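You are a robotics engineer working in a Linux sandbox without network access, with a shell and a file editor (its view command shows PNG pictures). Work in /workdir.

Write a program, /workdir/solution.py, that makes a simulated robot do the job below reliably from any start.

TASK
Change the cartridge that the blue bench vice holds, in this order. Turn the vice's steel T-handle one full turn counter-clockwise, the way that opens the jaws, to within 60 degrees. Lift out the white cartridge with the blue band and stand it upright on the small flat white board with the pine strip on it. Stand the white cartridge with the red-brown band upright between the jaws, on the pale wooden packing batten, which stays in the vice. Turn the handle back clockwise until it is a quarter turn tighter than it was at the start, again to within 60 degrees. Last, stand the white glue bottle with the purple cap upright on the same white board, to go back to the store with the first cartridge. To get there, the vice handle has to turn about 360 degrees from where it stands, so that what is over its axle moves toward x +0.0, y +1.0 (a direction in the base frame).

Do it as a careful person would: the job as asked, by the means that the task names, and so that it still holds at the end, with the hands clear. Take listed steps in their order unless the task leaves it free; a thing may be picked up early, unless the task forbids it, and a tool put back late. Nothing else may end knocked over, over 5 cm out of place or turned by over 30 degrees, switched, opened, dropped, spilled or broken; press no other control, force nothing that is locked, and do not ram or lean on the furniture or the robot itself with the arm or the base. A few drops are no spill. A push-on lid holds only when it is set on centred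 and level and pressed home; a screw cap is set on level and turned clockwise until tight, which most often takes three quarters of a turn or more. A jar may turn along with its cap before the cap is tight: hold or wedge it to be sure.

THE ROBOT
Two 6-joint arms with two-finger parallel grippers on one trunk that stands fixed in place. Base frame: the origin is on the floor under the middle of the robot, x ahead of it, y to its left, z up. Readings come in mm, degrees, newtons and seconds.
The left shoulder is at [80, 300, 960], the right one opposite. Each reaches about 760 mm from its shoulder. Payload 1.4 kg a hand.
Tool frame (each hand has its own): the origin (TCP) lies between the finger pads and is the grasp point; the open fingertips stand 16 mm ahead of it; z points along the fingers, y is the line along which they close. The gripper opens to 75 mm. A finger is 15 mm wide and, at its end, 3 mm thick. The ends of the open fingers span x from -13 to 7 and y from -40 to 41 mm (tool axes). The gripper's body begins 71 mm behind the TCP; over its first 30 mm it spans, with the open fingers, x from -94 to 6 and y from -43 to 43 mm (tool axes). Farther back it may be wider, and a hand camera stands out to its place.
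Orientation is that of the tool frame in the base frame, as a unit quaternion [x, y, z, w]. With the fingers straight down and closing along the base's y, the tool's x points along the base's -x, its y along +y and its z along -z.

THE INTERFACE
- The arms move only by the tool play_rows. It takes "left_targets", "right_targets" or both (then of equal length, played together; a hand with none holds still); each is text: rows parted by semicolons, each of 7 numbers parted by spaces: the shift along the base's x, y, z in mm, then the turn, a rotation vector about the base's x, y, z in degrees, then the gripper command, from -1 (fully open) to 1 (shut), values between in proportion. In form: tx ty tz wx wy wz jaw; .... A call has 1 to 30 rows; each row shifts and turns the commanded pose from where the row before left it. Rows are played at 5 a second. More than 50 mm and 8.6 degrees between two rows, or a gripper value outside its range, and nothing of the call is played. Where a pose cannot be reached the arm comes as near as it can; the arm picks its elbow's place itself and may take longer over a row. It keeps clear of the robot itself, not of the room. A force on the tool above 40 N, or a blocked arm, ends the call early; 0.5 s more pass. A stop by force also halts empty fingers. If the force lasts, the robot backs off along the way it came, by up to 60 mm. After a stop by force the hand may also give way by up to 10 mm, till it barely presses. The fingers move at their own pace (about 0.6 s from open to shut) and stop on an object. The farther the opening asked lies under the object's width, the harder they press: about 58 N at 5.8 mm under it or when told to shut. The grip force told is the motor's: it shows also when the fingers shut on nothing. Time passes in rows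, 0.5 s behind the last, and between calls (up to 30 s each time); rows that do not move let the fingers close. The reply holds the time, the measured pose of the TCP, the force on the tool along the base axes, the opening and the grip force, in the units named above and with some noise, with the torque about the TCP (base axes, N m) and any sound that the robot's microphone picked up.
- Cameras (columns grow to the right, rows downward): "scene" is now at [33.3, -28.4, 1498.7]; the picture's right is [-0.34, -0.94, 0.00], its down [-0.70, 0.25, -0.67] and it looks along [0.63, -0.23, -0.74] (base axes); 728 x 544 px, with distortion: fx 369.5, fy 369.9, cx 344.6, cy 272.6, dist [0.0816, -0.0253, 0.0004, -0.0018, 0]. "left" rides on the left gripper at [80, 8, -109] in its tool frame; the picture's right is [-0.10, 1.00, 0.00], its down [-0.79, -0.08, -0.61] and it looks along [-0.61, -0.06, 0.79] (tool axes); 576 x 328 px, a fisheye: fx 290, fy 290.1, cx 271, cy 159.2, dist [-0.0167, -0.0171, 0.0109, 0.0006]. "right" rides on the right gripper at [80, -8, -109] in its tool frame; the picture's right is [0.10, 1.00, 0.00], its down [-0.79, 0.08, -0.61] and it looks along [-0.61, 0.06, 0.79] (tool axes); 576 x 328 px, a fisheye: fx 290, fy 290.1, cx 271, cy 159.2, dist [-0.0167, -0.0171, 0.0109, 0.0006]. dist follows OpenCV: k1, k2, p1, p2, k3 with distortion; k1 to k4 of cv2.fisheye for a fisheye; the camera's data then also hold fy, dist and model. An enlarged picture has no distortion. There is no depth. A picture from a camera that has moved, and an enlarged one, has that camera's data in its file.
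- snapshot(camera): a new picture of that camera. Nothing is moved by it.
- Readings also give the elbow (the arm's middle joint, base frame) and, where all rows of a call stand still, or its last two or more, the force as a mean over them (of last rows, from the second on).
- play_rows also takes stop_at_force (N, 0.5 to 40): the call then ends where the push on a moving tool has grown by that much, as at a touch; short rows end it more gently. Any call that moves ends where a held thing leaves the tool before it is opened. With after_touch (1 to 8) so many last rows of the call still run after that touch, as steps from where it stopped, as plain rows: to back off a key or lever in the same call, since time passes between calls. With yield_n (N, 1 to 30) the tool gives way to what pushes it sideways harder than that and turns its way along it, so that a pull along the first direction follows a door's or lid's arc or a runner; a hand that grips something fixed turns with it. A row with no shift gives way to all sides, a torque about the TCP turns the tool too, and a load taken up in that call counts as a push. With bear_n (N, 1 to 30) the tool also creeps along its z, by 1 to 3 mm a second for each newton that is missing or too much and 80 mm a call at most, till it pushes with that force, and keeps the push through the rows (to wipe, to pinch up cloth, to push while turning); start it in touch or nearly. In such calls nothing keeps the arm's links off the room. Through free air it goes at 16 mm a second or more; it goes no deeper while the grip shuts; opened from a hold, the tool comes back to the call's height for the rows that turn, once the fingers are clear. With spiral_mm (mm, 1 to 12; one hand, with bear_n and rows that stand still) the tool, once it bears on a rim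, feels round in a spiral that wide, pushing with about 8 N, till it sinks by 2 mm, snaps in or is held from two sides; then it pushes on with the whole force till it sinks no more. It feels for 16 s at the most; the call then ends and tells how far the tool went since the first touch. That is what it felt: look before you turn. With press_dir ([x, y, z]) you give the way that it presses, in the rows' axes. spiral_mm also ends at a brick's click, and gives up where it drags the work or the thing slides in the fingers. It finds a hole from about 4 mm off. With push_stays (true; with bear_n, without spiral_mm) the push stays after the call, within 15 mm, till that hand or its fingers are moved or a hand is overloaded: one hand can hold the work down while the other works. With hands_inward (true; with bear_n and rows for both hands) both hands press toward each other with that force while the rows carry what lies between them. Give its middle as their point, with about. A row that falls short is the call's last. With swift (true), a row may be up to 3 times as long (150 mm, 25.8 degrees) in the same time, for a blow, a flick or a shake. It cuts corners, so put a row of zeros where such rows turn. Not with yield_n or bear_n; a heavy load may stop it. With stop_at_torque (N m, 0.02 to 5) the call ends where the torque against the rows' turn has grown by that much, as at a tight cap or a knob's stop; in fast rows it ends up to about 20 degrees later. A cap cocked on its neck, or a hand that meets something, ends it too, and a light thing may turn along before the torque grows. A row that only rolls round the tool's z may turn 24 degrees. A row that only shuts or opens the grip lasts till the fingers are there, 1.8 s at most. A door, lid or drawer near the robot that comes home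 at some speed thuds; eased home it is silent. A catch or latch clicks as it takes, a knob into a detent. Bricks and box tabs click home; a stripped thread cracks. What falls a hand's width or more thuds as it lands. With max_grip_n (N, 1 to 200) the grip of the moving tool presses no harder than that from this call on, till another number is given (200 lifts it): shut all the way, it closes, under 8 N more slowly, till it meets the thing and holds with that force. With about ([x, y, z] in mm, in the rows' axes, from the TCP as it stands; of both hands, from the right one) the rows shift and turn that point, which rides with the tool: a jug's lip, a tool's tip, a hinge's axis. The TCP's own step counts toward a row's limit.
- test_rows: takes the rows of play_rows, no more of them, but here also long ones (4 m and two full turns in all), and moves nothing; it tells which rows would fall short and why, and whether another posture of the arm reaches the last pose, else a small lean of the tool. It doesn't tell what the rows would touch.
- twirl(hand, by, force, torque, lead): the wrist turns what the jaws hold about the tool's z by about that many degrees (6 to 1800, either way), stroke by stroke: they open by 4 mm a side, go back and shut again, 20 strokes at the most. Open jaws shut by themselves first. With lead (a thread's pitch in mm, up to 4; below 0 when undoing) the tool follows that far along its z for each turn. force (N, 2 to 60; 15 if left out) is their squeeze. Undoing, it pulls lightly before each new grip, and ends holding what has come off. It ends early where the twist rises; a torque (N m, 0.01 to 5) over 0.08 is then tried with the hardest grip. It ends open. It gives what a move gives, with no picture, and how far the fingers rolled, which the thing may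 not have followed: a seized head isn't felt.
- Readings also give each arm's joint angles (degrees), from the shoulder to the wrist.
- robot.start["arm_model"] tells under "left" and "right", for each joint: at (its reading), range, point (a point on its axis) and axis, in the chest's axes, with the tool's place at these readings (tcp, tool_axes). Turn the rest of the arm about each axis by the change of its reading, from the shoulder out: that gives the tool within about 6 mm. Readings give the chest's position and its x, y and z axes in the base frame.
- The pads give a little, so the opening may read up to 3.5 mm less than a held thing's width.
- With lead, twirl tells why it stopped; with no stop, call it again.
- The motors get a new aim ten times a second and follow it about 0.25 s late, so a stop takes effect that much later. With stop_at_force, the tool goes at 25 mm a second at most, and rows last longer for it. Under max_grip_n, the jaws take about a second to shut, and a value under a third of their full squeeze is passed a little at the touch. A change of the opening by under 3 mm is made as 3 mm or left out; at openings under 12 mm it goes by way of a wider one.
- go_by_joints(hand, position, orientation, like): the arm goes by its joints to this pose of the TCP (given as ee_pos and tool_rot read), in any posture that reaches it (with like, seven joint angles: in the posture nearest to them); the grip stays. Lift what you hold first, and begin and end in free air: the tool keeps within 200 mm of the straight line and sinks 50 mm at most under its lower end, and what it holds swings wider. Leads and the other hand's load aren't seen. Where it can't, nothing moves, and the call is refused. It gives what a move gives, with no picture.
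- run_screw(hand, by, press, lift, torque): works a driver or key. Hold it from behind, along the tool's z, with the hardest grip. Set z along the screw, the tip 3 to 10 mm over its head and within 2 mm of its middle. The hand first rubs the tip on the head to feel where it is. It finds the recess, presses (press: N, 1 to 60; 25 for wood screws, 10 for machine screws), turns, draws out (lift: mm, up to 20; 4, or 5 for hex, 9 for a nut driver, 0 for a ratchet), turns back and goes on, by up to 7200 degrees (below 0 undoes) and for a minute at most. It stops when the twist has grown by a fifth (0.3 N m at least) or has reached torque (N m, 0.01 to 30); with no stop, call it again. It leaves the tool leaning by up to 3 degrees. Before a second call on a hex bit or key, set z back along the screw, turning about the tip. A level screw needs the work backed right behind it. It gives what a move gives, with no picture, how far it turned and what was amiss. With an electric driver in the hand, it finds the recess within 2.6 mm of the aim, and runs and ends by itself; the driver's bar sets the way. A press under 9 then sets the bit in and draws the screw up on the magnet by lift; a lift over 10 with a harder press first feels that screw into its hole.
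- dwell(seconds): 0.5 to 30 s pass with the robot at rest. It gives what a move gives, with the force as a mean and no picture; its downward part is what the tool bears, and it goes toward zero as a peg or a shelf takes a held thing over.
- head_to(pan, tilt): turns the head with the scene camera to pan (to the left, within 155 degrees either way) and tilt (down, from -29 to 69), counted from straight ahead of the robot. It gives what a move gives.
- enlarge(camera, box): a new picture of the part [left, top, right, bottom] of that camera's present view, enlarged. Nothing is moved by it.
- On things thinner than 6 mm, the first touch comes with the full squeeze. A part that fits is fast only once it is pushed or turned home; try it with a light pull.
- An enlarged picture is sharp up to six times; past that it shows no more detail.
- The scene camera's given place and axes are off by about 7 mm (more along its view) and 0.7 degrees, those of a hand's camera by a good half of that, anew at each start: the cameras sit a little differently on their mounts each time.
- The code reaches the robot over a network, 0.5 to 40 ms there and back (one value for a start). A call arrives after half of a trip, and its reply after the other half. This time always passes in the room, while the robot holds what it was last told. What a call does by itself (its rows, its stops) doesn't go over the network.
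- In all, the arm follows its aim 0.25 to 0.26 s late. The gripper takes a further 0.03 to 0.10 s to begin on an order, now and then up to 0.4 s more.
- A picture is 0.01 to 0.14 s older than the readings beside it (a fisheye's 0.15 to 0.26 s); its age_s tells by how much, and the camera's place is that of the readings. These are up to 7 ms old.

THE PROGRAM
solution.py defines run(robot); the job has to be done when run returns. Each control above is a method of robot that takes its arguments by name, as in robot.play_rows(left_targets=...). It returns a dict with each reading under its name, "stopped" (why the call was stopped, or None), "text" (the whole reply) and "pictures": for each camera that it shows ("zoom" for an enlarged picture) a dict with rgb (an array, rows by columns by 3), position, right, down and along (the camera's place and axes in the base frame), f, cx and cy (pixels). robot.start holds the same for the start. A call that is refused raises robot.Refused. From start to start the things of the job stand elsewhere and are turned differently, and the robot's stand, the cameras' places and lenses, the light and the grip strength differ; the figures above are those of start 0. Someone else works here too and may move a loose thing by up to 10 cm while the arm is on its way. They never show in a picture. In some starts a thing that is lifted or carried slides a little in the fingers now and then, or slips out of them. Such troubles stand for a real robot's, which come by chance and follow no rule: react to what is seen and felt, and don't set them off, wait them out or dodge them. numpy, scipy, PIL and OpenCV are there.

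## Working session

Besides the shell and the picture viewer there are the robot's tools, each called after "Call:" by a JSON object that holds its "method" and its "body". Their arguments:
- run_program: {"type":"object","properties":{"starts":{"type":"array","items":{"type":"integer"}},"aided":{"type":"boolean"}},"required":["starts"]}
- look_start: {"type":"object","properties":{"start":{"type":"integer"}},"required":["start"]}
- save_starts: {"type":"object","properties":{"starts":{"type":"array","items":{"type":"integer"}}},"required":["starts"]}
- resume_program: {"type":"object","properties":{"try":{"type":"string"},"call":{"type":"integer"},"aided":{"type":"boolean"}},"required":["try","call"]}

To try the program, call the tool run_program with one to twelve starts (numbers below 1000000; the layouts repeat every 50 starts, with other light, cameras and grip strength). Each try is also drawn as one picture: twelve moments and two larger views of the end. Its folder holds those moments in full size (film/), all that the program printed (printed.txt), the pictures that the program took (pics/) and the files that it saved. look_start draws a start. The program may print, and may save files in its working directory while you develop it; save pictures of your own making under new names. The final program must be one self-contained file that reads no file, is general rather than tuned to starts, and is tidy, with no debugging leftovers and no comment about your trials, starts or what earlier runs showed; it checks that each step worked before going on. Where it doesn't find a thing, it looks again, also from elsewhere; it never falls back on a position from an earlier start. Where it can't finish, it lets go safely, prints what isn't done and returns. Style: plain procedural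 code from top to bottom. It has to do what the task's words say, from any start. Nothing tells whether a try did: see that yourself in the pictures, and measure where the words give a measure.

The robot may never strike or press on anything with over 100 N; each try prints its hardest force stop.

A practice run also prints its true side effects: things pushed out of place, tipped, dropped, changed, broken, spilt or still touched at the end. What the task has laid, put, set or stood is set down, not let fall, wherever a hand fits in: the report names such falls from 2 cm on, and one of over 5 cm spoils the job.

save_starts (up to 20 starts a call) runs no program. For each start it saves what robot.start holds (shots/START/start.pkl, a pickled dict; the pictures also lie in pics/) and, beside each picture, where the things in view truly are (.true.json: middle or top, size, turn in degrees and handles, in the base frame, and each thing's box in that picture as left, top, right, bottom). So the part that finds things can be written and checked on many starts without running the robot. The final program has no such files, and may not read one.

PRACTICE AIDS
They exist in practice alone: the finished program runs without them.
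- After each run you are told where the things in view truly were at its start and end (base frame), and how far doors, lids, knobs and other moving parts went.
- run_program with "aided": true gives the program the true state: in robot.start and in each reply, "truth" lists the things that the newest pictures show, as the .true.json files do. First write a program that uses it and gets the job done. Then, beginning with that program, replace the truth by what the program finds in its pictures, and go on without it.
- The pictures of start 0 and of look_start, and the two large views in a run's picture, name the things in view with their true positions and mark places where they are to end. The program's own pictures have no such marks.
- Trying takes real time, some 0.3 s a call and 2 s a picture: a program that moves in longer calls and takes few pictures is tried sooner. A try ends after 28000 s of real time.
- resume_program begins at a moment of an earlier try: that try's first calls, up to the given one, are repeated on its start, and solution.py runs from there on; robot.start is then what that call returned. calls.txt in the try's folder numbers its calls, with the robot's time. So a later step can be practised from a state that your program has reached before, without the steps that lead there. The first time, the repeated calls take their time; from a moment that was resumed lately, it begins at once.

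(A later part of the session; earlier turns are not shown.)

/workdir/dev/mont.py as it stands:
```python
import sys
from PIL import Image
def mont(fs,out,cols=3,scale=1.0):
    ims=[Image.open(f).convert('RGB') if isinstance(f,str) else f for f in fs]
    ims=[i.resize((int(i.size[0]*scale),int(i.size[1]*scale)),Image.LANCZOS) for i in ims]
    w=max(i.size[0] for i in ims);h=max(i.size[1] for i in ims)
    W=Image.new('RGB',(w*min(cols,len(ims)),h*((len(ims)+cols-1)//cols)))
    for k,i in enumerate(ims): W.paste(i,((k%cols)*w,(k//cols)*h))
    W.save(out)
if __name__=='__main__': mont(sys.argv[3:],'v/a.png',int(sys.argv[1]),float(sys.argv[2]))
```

View /workdir/v/a.png

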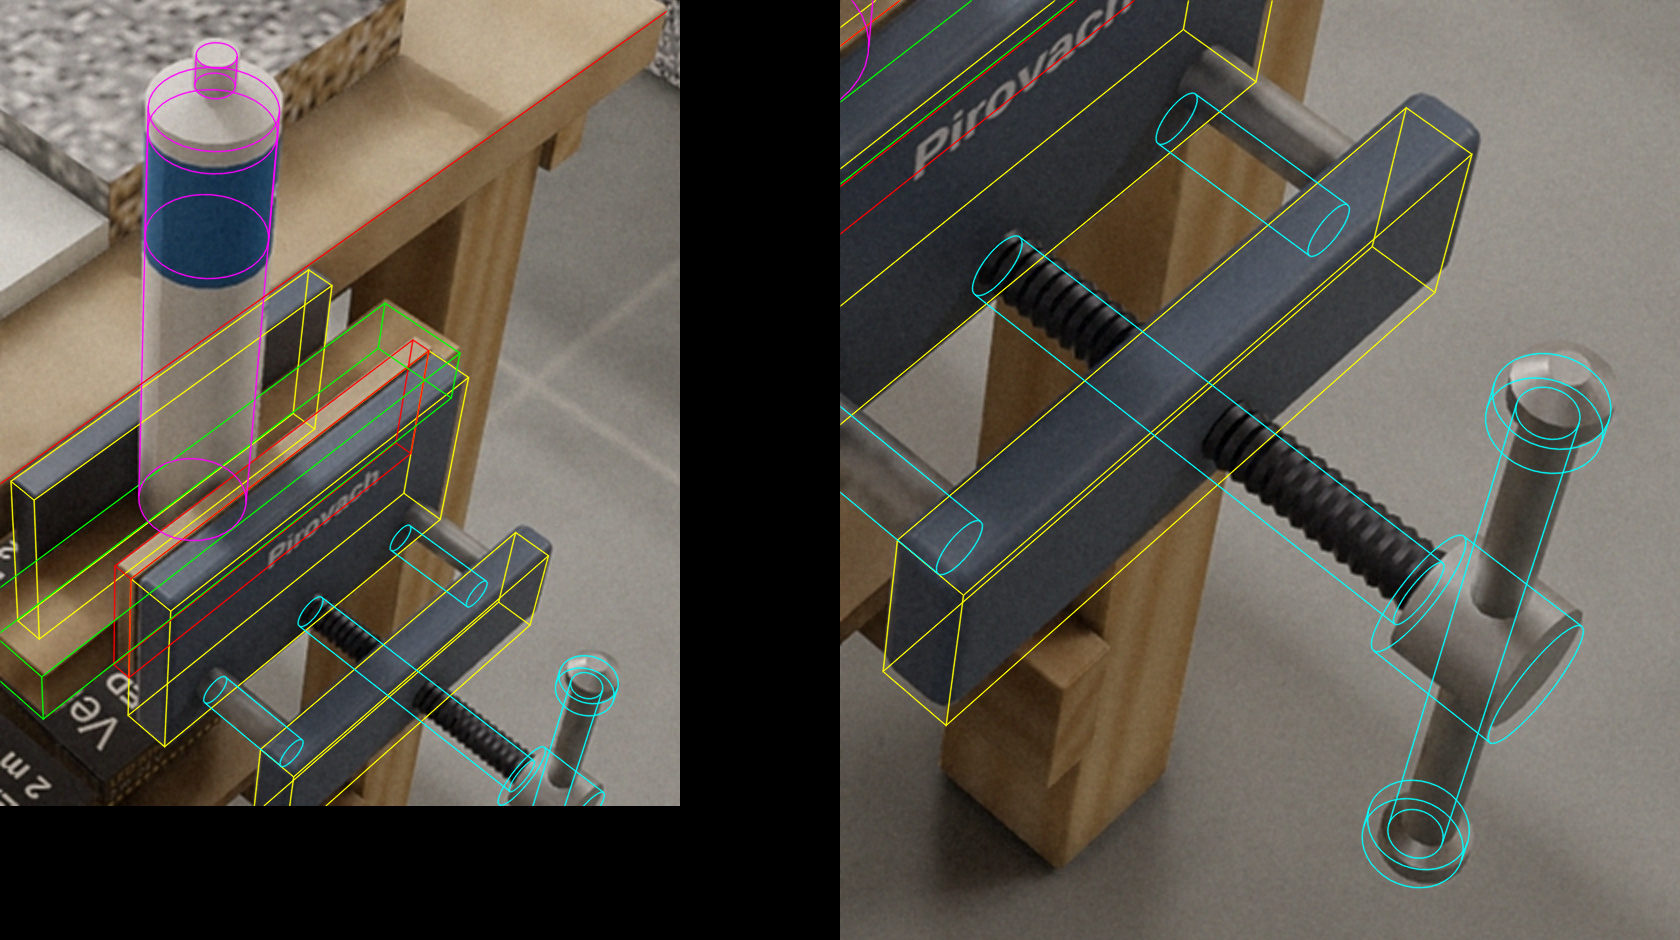

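```bash
cd /workdir; mkdir -p parts; cat > parts/10_kin.py <<'E'
import cv2
import numpy as np
from scipy.optimize import least_squares
from scipy.sparse.csgraph import dijkstra
from scipy.spatial.transform import Rotation

UP = np.array([0.0, 0.0, 1.0])


class Trouble(Exception):
    """A step can't be finished."""


# ---------------------------------------------------------------- arm geometry
# Joint vectors are (base yaw, shoulder, elbow, wrist pitch, wrist yaw, roll) in degrees,
# with the same signs for both arms. Lengths are in mm.

SIDE = {"left": 1, "right": -1}
OTHER = {"left": "right", "right": "left"}
UPPER_ARM, WRIST_LINK = 264.0, 74.0
FOREARM = np.array([-60.0, 0.0, 245.0])
HAND = np.array([44.0, 0.0, 166.3])
JOINT_LOW = np.array([-145.0, -88.0, 22.0, -88.0, -88.0, -118.0])
JOINT_HIGH = np.array([145.0, 118.0, 175.0, 88.0, 88.0, 118.0])
FULL_OPENING = 75.0


def turn(axis, degrees):
    """Rotation matrix (or a stack of them) about axis 0, 1 or 2."""
    a = np.radians(degrees)
    i, j = (axis + 1) % 3, (axis + 2) % 3
    rot = np.zeros(np.shape(a) + (3, 3))
    rot[..., axis, axis] = 1
    rot[..., i, i] = rot[..., j, j] = np.cos(a)
    rot[..., j, i] = np.sin(a)
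    rot[..., i, j] = -np.sin(a)
    return rot


def spin(vector):
    return Rotation.from_rotvec(vector, degrees=True).as_matrix()


def spin_between(a, b):
    """Rotation vector in degrees that takes orientation a to b."""
    return Rotation.from_matrix(b @ np.swapaxes(a, -1, -2)).as_rotvec(degrees=True)


def unit(v):
    return v / np.maximum(np.linalg.norm(v, axis=-1, keepdims=True), 1e-9)


def wrap(degrees, period=360.0):
    return (degrees + period / 2) % period - period / 2


def heading(v):
    return np.degrees(np.arctan2(v[1], v[0]))


def aim(yaw, pitch):
    """Tool orientation that points along yaw, pitch below the level, and closes level."""
    return turn(2, yaw) @ turn(1, 90.0 + pitch)


def arm_base(hand):
    return np.array([60.0, 300.0 * SIDE[hand], 960.0])


def link_frames(hand, q):
    """(origin, rotation) of upper arm, forearm, wrist and tool, for one or many joint vectors."""
    q = np.asarray(q, float)
    base = turn(2, q[..., 0])
    shoulder = arm_base(hand) + 20.0 * base[..., 0]
    upper = base @ turn(1, q[..., 1])
    elbow = shoulder + UPPER_ARM * upper[..., 2]
    fore = upper @ turn(1, q[..., 2])
    wrist = elbow + fore @ FOREARM
    link = fore @ turn(1, q[..., 3])
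    tool = link @ turn(0, -q[..., 4]) @ turn(2, q[..., 5])
    tcp = wrist + WRIST_LINK * link[..., 2] + tool @ HAND
    return [(shoulder, upper), (elbow, fore), (wrist, link), (tcp, tool)]


def solve_joints(hand, tcp, rot):
    """Joint vectors for one or many tool poses; nan where the pose is out of reach."""
    d = tcp - rot @ HAND - arm_base(hand)
    yaw = np.degrees(np.arctan2(d[..., 1], d[..., 0]))
    m = turn(2, -yaw) @ rot
    side = np.degrees(np.arcsin(np.clip(m[..., 1, 2], -1, 1)))
    tip = np.degrees(np.arctan2(m[..., 0, 2], m[..., 2, 2]))
    rest = turn(0, side) @ turn(1, -tip) @ m
    roll = np.degrees(np.arctan2(rest[..., 1, 0], rest[..., 0, 0]))
    out = np.hypot(d[..., 0], d[..., 1]) - 20.0 - WRIST_LINK * np.sin(np.radians(tip))
    rise = d[..., 2] - WRIST_LINK * np.cos(np.radians(tip))
    fore = np.linalg.norm(FOREARM)
    c = (out ** 2 + rise ** 2 - UPPER_ARM ** 2 - fore ** 2) / (2 * UPPER_ARM * fore)
    bend = np.arccos(np.where(np.abs(c) < 1, c, np.nan))
    elbow = np.degrees(bend + np.arctan2(-FOREARM[0], FOREARM[2]))
    shoulder = np.degrees(np.arctan2(out, rise) - np.arctan2(fore * np.sin(bend), UPPER_ARM + fore * np.cos(bend)))
    return np.stack([yaw, shoulder, elbow, wrap(tip - shoulder - elbow), side, roll], -1)


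def joint_room(q):
    """Degrees left to the nearest joint limit; negative when out of reach."""
    return np.nan_to_num(np.minimum(q - JOINT_LOW, JOINT_HIGH - q), nan=-90.0).min(-1)

E
cat > parts/20_plan.py <<'E'

# ---------------------------------------------------------------- clearance and paths
# An obstacle is ("box", middle, rotation, half sizes) or ("rod", end, other end, radius).

# The arm as balls: (link, x, y, z, radius) in the frames of link_frames.
ARM_BALLS = [(0, 0, 0, 120, 45), (0, 0, 0, 190, 45), (0, 0, 0, 264, 55),
             (1, -45, 0, 40, 50), (1, -60, 0, 100, 38), (1, -60, 0, 150, 35), (1, -60, 0, 200, 35), (1, -60, 0, 245, 42),
             (2, -55, 0, 35, 35), (2, -62, 0, 74, 42), (2, 0, 0, 35, 36), (2, 0, 0, 74, 36),
             (3, -44, 0, -135, 32), (3, -44, 0, -105, 32), (3, -80, 0, -100, 24),
             (3, -74, 26, -84, 22), (3, -74, -26, -84, 22), (3, -44, 26, -84, 20), (3, -44, -26, -84, 20),
             (3, -12, 26, -82, 20), (3, -12, -26, -82, 20),
             (3, 5, 0, -125, 12), (3, 30, 0, -123, 12), (3, 55, 0, -121, 12), (3, 86, 0, -117, 24)]
# One finger as balls: (x, distance outside its pad, z, radius).
FINGER_BALLS = [(-3, 2, 9, 8), (-6, 4, -8, 11), (-3, 8, -30, 12), (-27, 7, -28, 12),
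                (0, 12, -52, 14), (-28, 12, -58, 15), (-55, 12, -58, 15), (-78, 12, -62, 15)]
OWN_BODY = [("box", np.array([45.0, 0.0, 428.0]), np.eye(3), np.array([115.0, 435.0, 428.0])),
            ("rod", np.array([0.0, 0.0, 850.0]), np.array([0.0, 0.0, 1520.0]), 60.0)]


def arm_balls(hand, q, opening, load=()):
    """Centres (n, balls, 3), radii and link numbers; load holds (x, y, z, radius) in the tool frame."""
    fingers = [(3, x, side * (opening / 2 + y), z, r) for x, y, z, r in FINGER_BALLS for side in (1, -1)]
    table = np.array(ARM_BALLS + fingers + [(3, *ball) for ball in load], float)
    frames = link_frames(hand, np.atleast_2d(q))
    centres = [origin[:, None] + table[table[:, 0] == k, 1:4] @ np.swapaxes(rot, 1, 2)
               for k, (origin, rot) in enumerate(frames)]
    return np.concatenate(centres, 1), table[:, 4], table[:, 0]


def distance_to(obstacle, points):
    kind, a, b, size = obstacle
    if kind == "box":
        over = np.abs((points - a) @ b) - size
        return np.linalg.norm(np.maximum(over, 0), axis=-1) + np.minimum(over.max(-1), 0)
    along = np.clip((points - a) @ (b - a) / max((b - a) @ (b - a), 1e-9), 0, 1)
    return np.linalg.norm(points - a - along[..., None] * (b - a), axis=-1) - size


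def clearance(hand, q, obstacles, opening, load=()):
    """Least distance between the arm and the obstacles or its own body, for each joint vector."""
    q = np.atleast_2d(q)
    centres, radii, links = arm_balls(hand, np.nan_to_num(q), opening, load)
    least = np.where(joint_room(q) > 0, 200.0, -200.0)
    for obstacle in list(obstacles) + OWN_BODY:
        least = np.minimum(least, (distance_to(obstacle, centres) - radii).min(1))
    tool, tool_radii = centres[:, links == 3], radii[links == 3]
    foot = ("rod", arm_base(hand) - 100 * UP, arm_base(hand) + 10 * UP, 52.0)
    least = np.minimum(least, (distance_to(foot, tool) - tool_radii).min(1))
    for k in range(3):
        least = np.minimum(least, (np.linalg.norm(tool - centres[:, k:k + 1], axis=-1) - tool_radii - radii[k]).min(1))
    return least


def blend(a, b, step):
    """Evenly spaced vectors from a to b, at most step apart in each part."""
    return np.linspace(a, b, int(np.ceil(np.max(np.abs(b - a) / step))) + 2)


def find_route(start, goal, samples, step, room, margin):
    """Corners of a short route over sample states, on which room(states) stays above the margin.

    Near its two ends the route needs no more room than the ends themselves have."""
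    end_room = room(np.array([start, goal])) - 2.0
    nodes = np.vstack([start, goal, samples[room(samples) > margin + 5]])
    lengths = np.linalg.norm((nodes[:, None] - nodes[None]) / step, axis=-1) + 8.0
    clear = set()
    for _ in range(1500):
        before = dijkstra(lengths, indices=1, return_predecessors=True)[1]
        if before[0] < 0:
            break
        route = [0]
        while route[-1] != 1:
            route.append(before[route[-1]])
        for a, b in zip(route, route[1:]):
            if (a, b) not in clear:
                states = blend(nodes[a], nodes[b], step)
                away = np.linalg.norm((states[:, None] - nodes[None, :2]) / step, axis=-1)
                need = np.minimum(margin, (end_room + 1.5 * np.maximum(away - 2, 0)).min(1))
                if np.any(room(states) < need):
                    lengths[a, b] = lengths[b, a] = 0
                    break
                clear.add((a, b))
        else:
            return nodes[route]
    return None


def joint_route(hand, start, goal, obstacles, opening):
    """Legs of joint vectors that take the empty hand from start to goal, or None."""
    step = np.array([1.2, 1.2, 1.5, 2.5, 3.0, 4.0])
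    rng = np.random.default_rng(1)
    for margin, spread in ((35.0, 1.0), (22.0, 1.5), (12.0, 2.0)):
        samples = start + rng.uniform(0, 1, (260, 1)).round(0) * (goal - start) * rng.uniform(0.4, 1, (260, 1))
        samples += rng.normal(size=(260, 6)) * rng.uniform(0.2, spread, (260, 1)) * [18, 22, 22, 22, 15, 15]
        samples = np.clip(samples, JOINT_LOW + 5, JOINT_HIGH - 5)
        corners = find_route(start, goal, samples, step, lambda q: clearance(hand, q, obstacles, opening), margin)
        if corners is not None:
            return [blend(a, b, step) for a, b in zip(corners, corners[1:])]
    return None

E
cat > parts/30_move.py <<'E'

# ---------------------------------------------------------------- moving
# The job is a dict: the robot, its last readings, each hand's jaw command and what is known of the things.

BRISK, CALM, SLOW = (42.0, 7.5), (24.0, 4.5), (9.0, 2.0)  # mm and degrees a row


def act(job, control, **arguments):
    reply = getattr(job["robot"], control)(**arguments)
    if "time_s" in reply:
        job["reading"] = reply
    return reply


def joints(job, hand):
    j, side = job["reading"][hand + "_joint angles"], SIDE[hand]
    return np.array([-side * j[0], j[1], j[3], j[4], side * (j[5] - 90), -side * j[6]])


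def pose(job, hand):
    reading = job["reading"]
    return np.array(reading[hand + "_ee_pos"]), Rotation.from_quat(reading[hand + "_tool_rot"]).as_matrix()


def opening(job, hand):
    return job["reading"][hand + "_gripper_width"]


def play(job, hand, rows, **options):
    """Plays rows of shift and turn with the hand's jaw command; tells why it was stopped, or None."""
    jaw = 1 - 2 * job["jaw"][hand] / FULL_OPENING
    for first in range(0, len(rows), 30):
        text = "; ".join(" ".join(f"{x:.3f}" for x in (*row, jaw)) for row in rows[first:first + 30])
        stopped = act(job, "play_rows", **{hand + "_targets": text}, **options)["stopped"]
        if stopped:
            return stopped
    return None


def set_jaws(job, hand, width, **options):
    job["jaw"][hand] = width
    play(job, hand, np.zeros((3, 6)), **options)
    return opening(job, hand)


def rows_along(tcps, rots, speed):
    """Rows that follow a finely sampled leg of tool poses, easing in and out."""
    steps = np.hstack([np.diff(tcps, axis=0), spin_between(rots[:-1], rots[1:])])
    cost = np.maximum(np.linalg.norm(steps[:, :3], axis=1) / speed[0], np.linalg.norm(steps[:, 3:], axis=1) / speed[1])
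    covered = np.concatenate([[0], np.cumsum(cost + 1e-9)])
    count = int(np.ceil(covered[-1] + 1.3))
    share = np.minimum(np.minimum(np.arange(1, count + 1), np.arange(count, 0, -1)) * 0.4 + 0.15, 1.0)
    at = np.interp(np.concatenate([[0], np.cumsum(share)]) / share.sum() * covered[-1], covered, np.arange(len(covered)))
    index = np.minimum(at.astype(int), len(steps) - 1)
    part = (at - index)[:, None] * steps[index]
    tcps, rots = tcps[index] + part[:, :3], spin(part[:, 3:]) @ rots[index]
    return np.hstack([np.diff(tcps, axis=0), spin_between(rots[:-1], rots[1:])])


def follow(job, hand, legs, speed, **options):
    """Plays legs of joint vectors."""
    rows = [rows_along(*link_frames(hand, leg)[3], speed) for leg in legs]
    return play(job, hand, np.vstack(rows + [np.zeros((1, 6))]), **options)


def straight(start, goal):
    """Finely sampled tool poses on the straight way between two poses."""
    swing = spin_between(start[1], goal[1])
    count = int(max(np.linalg.norm(goal[0] - start[0]) / 8, np.linalg.norm(swing) / 2)) + 2
    share = np.linspace(0, 1, count)[:, None]
    return start[0] + share * (goal[0] - start[0]), spin(share * swing) @ start[1]


def move_to(job, hand, tcp, rot, speed=CALM, **options):
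    rows = rows_along(*straight(pose(job, hand), (tcp, rot)), speed)
    return play(job, hand, np.vstack([rows, np.zeros((1, 6))]), **options)


def settle_at(job, hand, tcp, rot, within=2.0):
    """Takes out what the soft joints fall short by."""
    for _ in range(4):
        now, now_rot = pose(job, hand)
        if np.linalg.norm(tcp - now) < within and np.linalg.norm(spin_between(now_rot, rot)) < 1.2:
            break
        move_to(job, hand, now + 0.8 * (tcp - now), spin(0.7 * spin_between(now_rot, rot)) @ now_rot)


def travel(job, hand, goal, obstacles):
    """Takes the empty hand round the obstacles to a joint vector."""
    for _ in range(3):
        width = max(opening(job, hand), job["jaw"][hand])
        legs = joint_route(hand, joints(job, hand), goal, obstacles, width)
        if legs is None:
            raise Trouble(f"no clear way for the {hand} arm")
        follow(job, hand, legs, BRISK)
        if np.abs(joints(job, hand) - goal).max() < 8:
            return
    raise Trouble(f"the {hand} arm doesn't get where it should")


def rise_clear(job, hand):
    """Lifts a hand above all things on the bench, staying over the spot that it covers now."""
    middle = np.array([-44.0, 0.0, -85.0])
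    tcp, rot = pose(job, hand)
    centre, yaw, pitch, leg = tcp + rot @ middle, heading(-rot[:, 0]), 0.0, [joints(job, hand)]
    for height in np.arange(centre[2] + 6, 1235, 6):
        while pitch < 90:
            tipped = spin(-pitch * turn(2, yaw)[:, 1]) @ rot
            q = solve_joints(hand, np.array([*centre[:2], height]) - tipped @ middle, tipped)
            if joint_room(q) > 4:
                leg.append(q)
                break
            pitch += 0.5
    job["jaw"][hand] = 0.0
    follow(job, hand, [np.array(leg)], CALM)

E
cat > dev/cam_part.py <<'E'
E
cat > dev/e3.py <<'E'

import pickle,time
LOG=[]
_act=act
def act(job,control,**k):
    r=_act(job,control,**k)
    LOG.append((control,k,{a:b for a,b in r.items() if a!='pictures'}))
    h='left' if 'left_targets' in k else 'right'
    if 'time_s' in r: print(len(LOG),control,k.get(h+'_targets','').count(';')+1,'t',r['time_s'],r['stopped'],h[0],r[h+'_ee_pos'],'F',r[h+'_ft_force'],'w',r[h+'_gripper_width'],r[h+'_grasp_force'],[ (t['now']) for t in r.get('truth',[]) if t['name']=='vice handle'] if isinstance(r.get('truth'),list) else '')
    return r
def things(r):
    t=r['truth']
    return {x['name']:x for x in (t['things'] if isinstance(t,dict) else t)}
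def boxed(O,B,lo,hi):
    lo,hi=np.array(lo,float),np.array(hi,float)
    return ('box',O+B@((lo+hi)/2),B,(hi-lo)/2)
def park(hand): return np.array([SIDE[hand]*80.,-10,110,-5,0,0])
def run(robot):
    np.set_printoptions(precision=1,suppress=True,linewidth=200)
    job=dict(robot=robot,reading=robot.start,jaw={'left':75.,'right':75.})
    print(str(robot.start['truth'])[:300])
    T=things(robot.start)
    try: main(job,T)
    finally: pickle.dump(LOG,open('log.pkl','wb'))
def main(job,T):
    u=np.array(T['vice handle']['axis']);B=turn(2,heading(u));O=np.array(T['vice handle']['pivot'])+153*B[:,0];O[2]=0
    obs=[boxed(O,B,(38,-360,0),(2000,700,860)),boxed(O,B,(-54,-130,750),(40,130,860)),boxed(O,B,(-118,-90,750),(-54,90,806)),('rod',O+B@[0,20,823],O+B@[0,20,1040],25)]
    high=[('box',np.array([900.,0,550]),np.eye(3),np.array([650.,900,550]))]
    for h in SIDE:
        rise_clear(job,h)
        travel(job,h,park(h),high)
    act(job,'snapshot',camera='scene')
    pan,tilt=job['reading']['head pan, tilt']
    for p in (-90,90):
        act(job,'head_to',pan=p,tilt=40);act(job,'snapshot',camera='scene')
    act(job,'head_to',pan=pan,tilt=tilt)
    h='right'
    hub=O+B@[-186,0,777]
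    yaw=heading(u)
    knob=lambda a:hub+B@turn(0,-a)@[0,0,82]
    best=None
    for sg in (-90,90):
        for lean in (-30,-20,-10,0,10,20,30):
            R=aim(yaw+sg,90+lean)
            A=np.arange(-90,91,10)
            q=solve_joints(h,np.array([knob(a) for a in A])-R@[-6,0,-8],R)
            c=clearance(h,q,obs,22)
            print(sg,lean,joint_room(q).min().round(),c.round())
            s=min(c.min(),joint_room(q).min()*2,25)-abs(lean)*.1
            if best is None or s>best[0]: best=(s,R)
    R=best[1];grip=R@[-6,0,-8]
    job['jaw'][h]=60.
    for a0,a1 in ((0,90),(-90,90),(-90,0)):
        P=knob(a0)-grip
        if a0==0:
            travel(job,h,solve_joints(h,P-70*R[:,2],R),obs+[('rod',knob(0),knob(180),12)])
        else: move_to(job,h,P-70*R[:,2],R)
        settle_at(job,h,P-70*R[:,2],R)
        act(job,'snapshot',camera=h)
        move_to(job,h,P,R);settle_at(job,h,P,R)
        act(job,'snapshot',camera=h)
        set_jaws(job,h,0.,max_grip_n=25)
        act(job,'snapshot',camera=h)
        for b in np.arange(a0,a1,45):
            pts=np.array([knob(a) for a in np.linspace(b,b+45,20)])
            rows=rows_along(pts,np.array([R]*20),(14,3))
            print('target',pts[-1]-grip)
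            if play(job,h,rows): break
        act(job,'snapshot',camera=h)
        set_jaws(job,h,60.)
        move_to(job,h,pose(job,h)[0]-70*R[:,2],R)
        act(job,'snapshot',camera=h)
E
cat parts/10_kin.py parts/20_plan.py parts/30_move.py dev/e3.py > solution.py
```

```text
(no output)
```

Call:
{"method": "run_program", "body": {"starts": [0,4], "aided": true}}

```text
start 0: the program ran to its end; ended at 83 s after 59 calls; force stops 0; side effects: none; picture: runs/007_start0/film.png
truly, at the start (base frame, mm): vice handle middle [301.0, -460.0, 777.0], turned to 720.0 degrees (shut 0.0, open 4900.0); silicone cartridge middle [462.0, -440.0, 940.0], turned 0.0 degrees; cleated board middle [670.0, -303.0, 868.0], turned 90.0 degrees; adhesive cartridge middle [598.0, -47.0, 977.0], turned 90.0 degrees; pale batten middle [461.0, -460.0, 808.0], turned 0.0 degrees; glue bottle middle [531.0, -74.0, 947.0], turned 90.0 degrees; vice jaw middle [422.0, -460.0, 813.0], slid to 6.0 (shut -2.0, open 55.0); pine cleat middle [670.0, -303.0, 886.0], turned 90.0 degrees; worktop end piece middle [720.0, -553.0, 914.0], turned 0.0 degrees
truly, at the end (base frame, mm): vice handle middle [298.0, -460.0, 777.0], turned to 385.3 degrees (shut 0.0, open 4900.0); silicone cartridge middle [462.0, -440.0, 940.0], turned 0.0 degrees; cleated board middle [670.0, -303.0, 868.0], turned 90.0 degrees; adhesive cartridge middle [598.0, -47.0, 977.0], turned 90.0 degrees; pale batten middle [461.0, -460.0, 808.0], turned 0.0 degrees; glue bottle middle [531.0, -74.0, 947.0], turned 90.0 degrees; vice jaw middle [418.0, -460.0, 813.0], slid to 2.3 (shut -2.0, open 55.0); pine cleat middle [670.0, -303.0, 886.0], turned 90.0 degrees
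truly, parts that move: vice handle turns from 0 (shut) to 4900 (open) degrees: 720 at the start, 385.3 to 720 on the way, 385.3 at the end; vice jaw slides from -2 (shut) to 55 (open) mm: 6 at the start, 2.3 to 6 on the way, 2.3 at the end
None r [276.1, -372.0, 768.1] F [0.7, -0.3, 1.3] w 60.3 0.1 [636.5]
24 play_rows 6 t 42.3 None r [271.3, -368.3, 832.6] F [0.2, -0.5, -1.5] w 60.3 0.1 [636.5]
26 play_rows 10 t 44.8 None r [279.0, -537.8, 843.2] F [-2.7, 3.2, -0.2] w 60.3 0.1 [636.5]
27 play_rows 3 t 46.0 None r [277.3, -538.4, 841.7] F [1.3, -1.1, 1.5] w 60.3 0.0 [636.5]
28 play_rows 3 t 47.1 None r [274.2, -535.9, 839.0] F [1.3, -0.5, 0.3] w 60.3 0.1 [636.5]
30 play_rows 6 t 48.8 None r [274.8, -536.6, 771.1] F [1.0, -0.7, 1.9] w 60.3 0.1 [636.5]
31 play_rows 3 t 49.9 None r [274.0, -534.6, 767.4] F [-2.2, 1.9, 1.8] w 60.3 0.1 [636.5]
32 play_rows 3 t 51.0 None r [274.4, -534.8, 767.1] F [-2.3, 2.5, 1.2] w 60.3 0.0 [636.5]
33 play_rows 3 t 52.2 None r [275.8, -536.3, 768.7] F [-0.7, 0.9, 0.7] w 60.3 0.0 [636.5]
35 play_rows 3 t 55.5 None r [268.5, -535.2, 768.1] F [-0.7, -2.2, 1.6] w 19.1 24.1 [636.5]
target [ 275. -512.  827.]
37 play_rows 6 t 57.2 None r [268.6, -524.6, 815.8] F [0.2, -6.1, -4.3] w 19.1 23.6 [602.5]
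target [ 275. -454.  851.]
38 play_rows 6 t 59.0 None r [269.6, -486.2, 849.7] F [-2.2, -8.5, 2.0] w 19.1 24.0 [566.4]
target [ 275. -396.  827.]
39 play_rows 6 t 61.2 None r [270.6, -400.0, 833.7] F [-1.8, -0.3, 8.5] w 18.2 22.2 [503.6]
target [ 275. -372.  769.]
40 play_rows 6 t 62.9 None r [270.4, -369.4, 773.9] F [-0.6, 0.5, 6.0] w 18.2 21.4 [455.9]
42 play_rows 3 t 64.3 None r [277.6, -372.8, 769.5] F [0.5, -0.5, 0.1] w 59.8 0.0 [455.8]
43 play_rows 6 t 66.0 None r [273.9, -369.3, 835.0] F [1.6, 0.4, -3.2] w 59.8 0.1 [455.8]
45 play_rows 10 t 68.5 None r [277.4, -538.9, 842.3] F [0.2, -0.3, -0.1] w 59.8 0.1 [455.8]
46 play_rows 3 t 69.7 None r [276.8, -537.7, 841.1] F [-0.2, 0.2, 1.7] w 59.8 0.0 [455.8]
47 play_rows 3 t 70.8 None r [274.6, -535.6, 839.2] F [-1.5, 2.7, 0.2] w 59.8 0.1 [455.8]
49 play_rows 6 t 72.5 None r [275.8, -537.8, 771.8] F [1.1, -1.3, 0.4] w 59.8 0.1 [455.8]
50 play_rows 3 t 73.7 None r [273.5, -535.6, 768.2] F [1.1, -0.9, 1.4] w 59.8 0.0 [455.8]
52 play_rows 3 t 76.8 None r [265.5, -533.8, 766.1] F [-1.3, 1.7, 1.0] w 18.9 24.2 [455.8]
target [ 275. -512.  827.]
54 play_rows 6 t 78.5 None r [266.1, -522.6, 814.4] F [1.4, -7.5, -5.0] w 18.9 24.1 [421.3]
target [ 275. -454.  851.]
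55 play_rows 6 t 80.3 None r [267.3, -484.9, 847.5] F [-1.9, -9.7, 0.3] w 18.9 24.3 [385.7]
57 play_rows 3 t 81.6 None r [275.5, -455.9, 849.0] F [0.9, -0.6, 0.1] w 59.6 0.1 [385.3]
58 play_rows 6 t 83.3 None r [271.7, -451.7, 913.8] F [-0.5, 1.0, -1.7] w 59.6 0.0 [385.3]

start 4: the program ran to its end; ended at 91 s after 63 calls; force stops 0; side effects: none; picture: runs/007_start4/film.png
truly, at the start (base frame, mm): vice handle middle [503.0, -148.0, 777.0], turned to 720.0 degrees (shut 0.0, open 4900.0); silicone cartridge middle [602.0, -20.0, 940.0], turned 45.0 degrees; cleated board middle [682.0, 195.0, 868.0], turned 135.0 degrees; adhesive cartridge middle [460.0, 214.0, 977.0], turned -19.0 degrees; pale batten middle [616.0, -35.0, 808.0], turned 45.0 degrees; glue bottle middle [502.0, 298.0, 947.0], turned -105.0 degrees; vice jaw middle [588.0, -62.0, 813.0], slid to 6.0 (shut -2.0, open 55.0); pine cleat middle [682.0, 195.0, 886.0], turned 135.0 degrees
truly, at the end (base frame, mm): vice handle middle [502.0, -149.0, 777.0], turned to 537.9 degrees (shut 0.0, open 4900.0); silicone cartridge middle [602.0, -20.0, 940.0], turned 45.0 degrees; cleated board middle [682.0, 195.0, 868.0], turned 135.0 degrees; adhesive cartridge middle [460.0, 214.0, 977.0], turned -19.0 degrees; pale batten middle [616.0, -35.0, 808.0], turned 45.0 degrees; glue bottle middle [502.0, 298.0, 947.0], turned -105.0 degrees; vice jaw middle [587.0, -64.0, 813.0], slid to 4.0 (shut -2.0, open 55.0); pine cleat middle [682.0, 195.0, 886.0], turned 135.0 degrees
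truly, parts that move: vice handle turns from 0 (shut) to 4900 (open) degrees: 720 at the start, 537.9 to 720 on the way, 537.9 at the end; vice jaw slides from -2 (shut) to 55 (open) mm: 6 at the start, 4 to 6 on the way, 4 at the end; front right carcass screw slides from -1 (shut) to 23 (open) mm: 0 at the start, 0 to 0 on the way, 0 at the end
] F [5.5, 0.2, 0.5] w 59.9 0.0 [648.1]
30 play_rows 3 t 51.5 None r [538.7, -219.9, 839.2] F [-5.0, 0.0, -1.1] w 59.9 0.0 [648.1]
32 play_rows 6 t 53.3 None r [538.6, -219.8, 771.7] F [-0.2, -0.4, 0.3] w 59.9 0.1 [648.1]
33 play_rows 3 t 54.4 None r [538.8, -220.1, 772.1] F [-3.5, 0.6, 0.7] w 59.9 0.0 [648.1]
34 play_rows 3 t 55.6 None r [539.2, -220.3, 772.2] F [-7.5, 0.4, 0.2] w 59.9 0.0 [648.1]
35 play_rows 3 t 56.7 None r [538.0, -220.6, 768.6] F [-7.3, -0.7, 0.6] w 59.9 0.0 [648.1]
37 play_rows 3 t 60.0 None r [539.2, -220.6, 768.1] F [1.2, 0.8, 0.6] w 19.2 23.8 [648.1]
target [ 521.4 -203.1  827. ]
39 play_rows 6 t 61.8 None r [538.7, -218.5, 803.9] F [12.4, -1.3, -4.6] w 19.2 23.1 [625.0]
target [ 480.4 -162.1  851. ]
40 play_rows 6 t 63.5 None r [522.4, -201.9, 845.4] F [4.1, -9.0, -0.2] w 19.2 23.2 [592.4]
target [ 439.4 -121.1  827. ]
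41 play_rows 6 t 65.3 None r [508.0, -185.1, 857.3] F [7.6, -14.5, 13.0] w 19.2 24.7 [576.8]
target [ 422.4 -104.1  769. ]
42 play_rows 6 t 67.3 stopped in row 6 (right hand): the held thing left the tool; the commanded pose is now the measured one r [418.7, -108.7, 758.6] F [-0.5, 0.3, -1.4] w 0.0 4.7 [578.6]
44 play_rows 3 t 68.8 None r [417.7, -108.7, 758.4] F [-1.4, -1.0, 0.5] w 60.3 0.1 [578.6]
45 play_rows 6 t 70.6 None r [415.2, -109.1, 819.8] F [0.6, 0.5, -2.8] w 60.3 0.0 [578.6]
47 play_rows 10 t 73.1 None r [541.2, -219.7, 850.7] F [-10.8, -0.8, -0.7] w 60.3 0.0 [578.6]
48 play_rows 3 t 74.3 None r [540.7, -219.8, 842.7] F [3.1, 0.2, 1.1] w 60.3 0.1 [578.6]
49 play_rows 3 t 75.4 None r [535.1, -219.6, 831.0] F [-1.7, 0.4, -1.1] w 60.3 0.0 [578.6]
50 play_rows 3 t 76.5 None r [539.1, -219.5, 838.3] F [-1.1, -0.1, -0.8] w 60.3 0.0 [578.6]
52 play_rows 6 t 78.3 None r [541.1, -219.6, 776.9] F [3.5, -0.6, -0.6] w 60.3 0.1 [578.6]
53 play_rows 3 t 79.4 None r [540.2, -219.7, 772.9] F [-2.1, -0.7, 1.1] w 60.3 0.1 [578.6]
54 play_rows 3 t 80.5 None r [538.4, -220.0, 768.8] F [0.4, 0.2, 1.8] w 60.3 0.0 [578.6]
56 play_rows 3 t 84.3 None r [538.0, -220.7, 768.0] F [1.0, -0.1, 0.9] w 0.0 37.9 [578.6]
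target [ 521.4 -203.1  827. ]
58 play_rows 6 t 86.1 None r [525.9, -215.2, 811.2] F [12.1, -1.7, -1.8] w 0.0 37.7 [576.1]
target [ 480.4 -162.1  851. ]
59 play_rows 6 t 87.8 None r [489.7, -179.2, 836.2] F [8.6, -2.2, 0.0] w 0.0 37.8 [539.4]
61 play_rows 3 t 89.3 None r [478.0, -165.4, 838.6] F [1.9, -0.5, -0.4] w 59.9 0.0 [537.9]
62 play_rows 6 t 91.1 None r [476.7, -163.7, 907.7] F [2.3, 1.3, -1.8] w 59.9 0.1 [537.9]
```

```bash
cd /workdir; ls runs/007_start0/pics runs/007_start4/pics | grep png | tr '\n' ' '; python3 - <<'E'
import sys;sys.path.insert(0,'dev')
from mont import mont;import glob
a=sorted(glob.glob('runs/007_start0/pics/*right.png'));b=sorted(glob.glob('runs/007_start4/pics/*right.png'))
mont(a[1:7]+b[1:4]+b[6:9],'v/a.png',3)
a=sorted(glob.glob('runs/007_start0/pics/*scene.png'));b=sorted(glob.glob('runs/007_start4/pics/*scene.png'))
mont(a[1:]+b[1:],'v/b.png',3,.7)
E
```

```text
000_left.png 000_right.png 000_scene.png 007_scene.png 009_scene.png 011_scene.png 017_right.png 021_right.png 023_right.png 027_right.png 030_right.png 035_right.png 041_right.png 044_right.png 050_right.png 053_right.png 058_right.png 062_right.png 064_right.png 068_right.png 071_right.png 000_left.png 000_right.png 000_scene.png 007_scene.png 009_scene.png 011_scene.png 016_right.png 023_right.png 026_right.png 029_right.png 033_right.png 038_right.png 044_right.png 046_right.png 053_right.png 056_right.png 062_right.png 067_right.png 070_right.png 073_right.png 077_right.png 
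```

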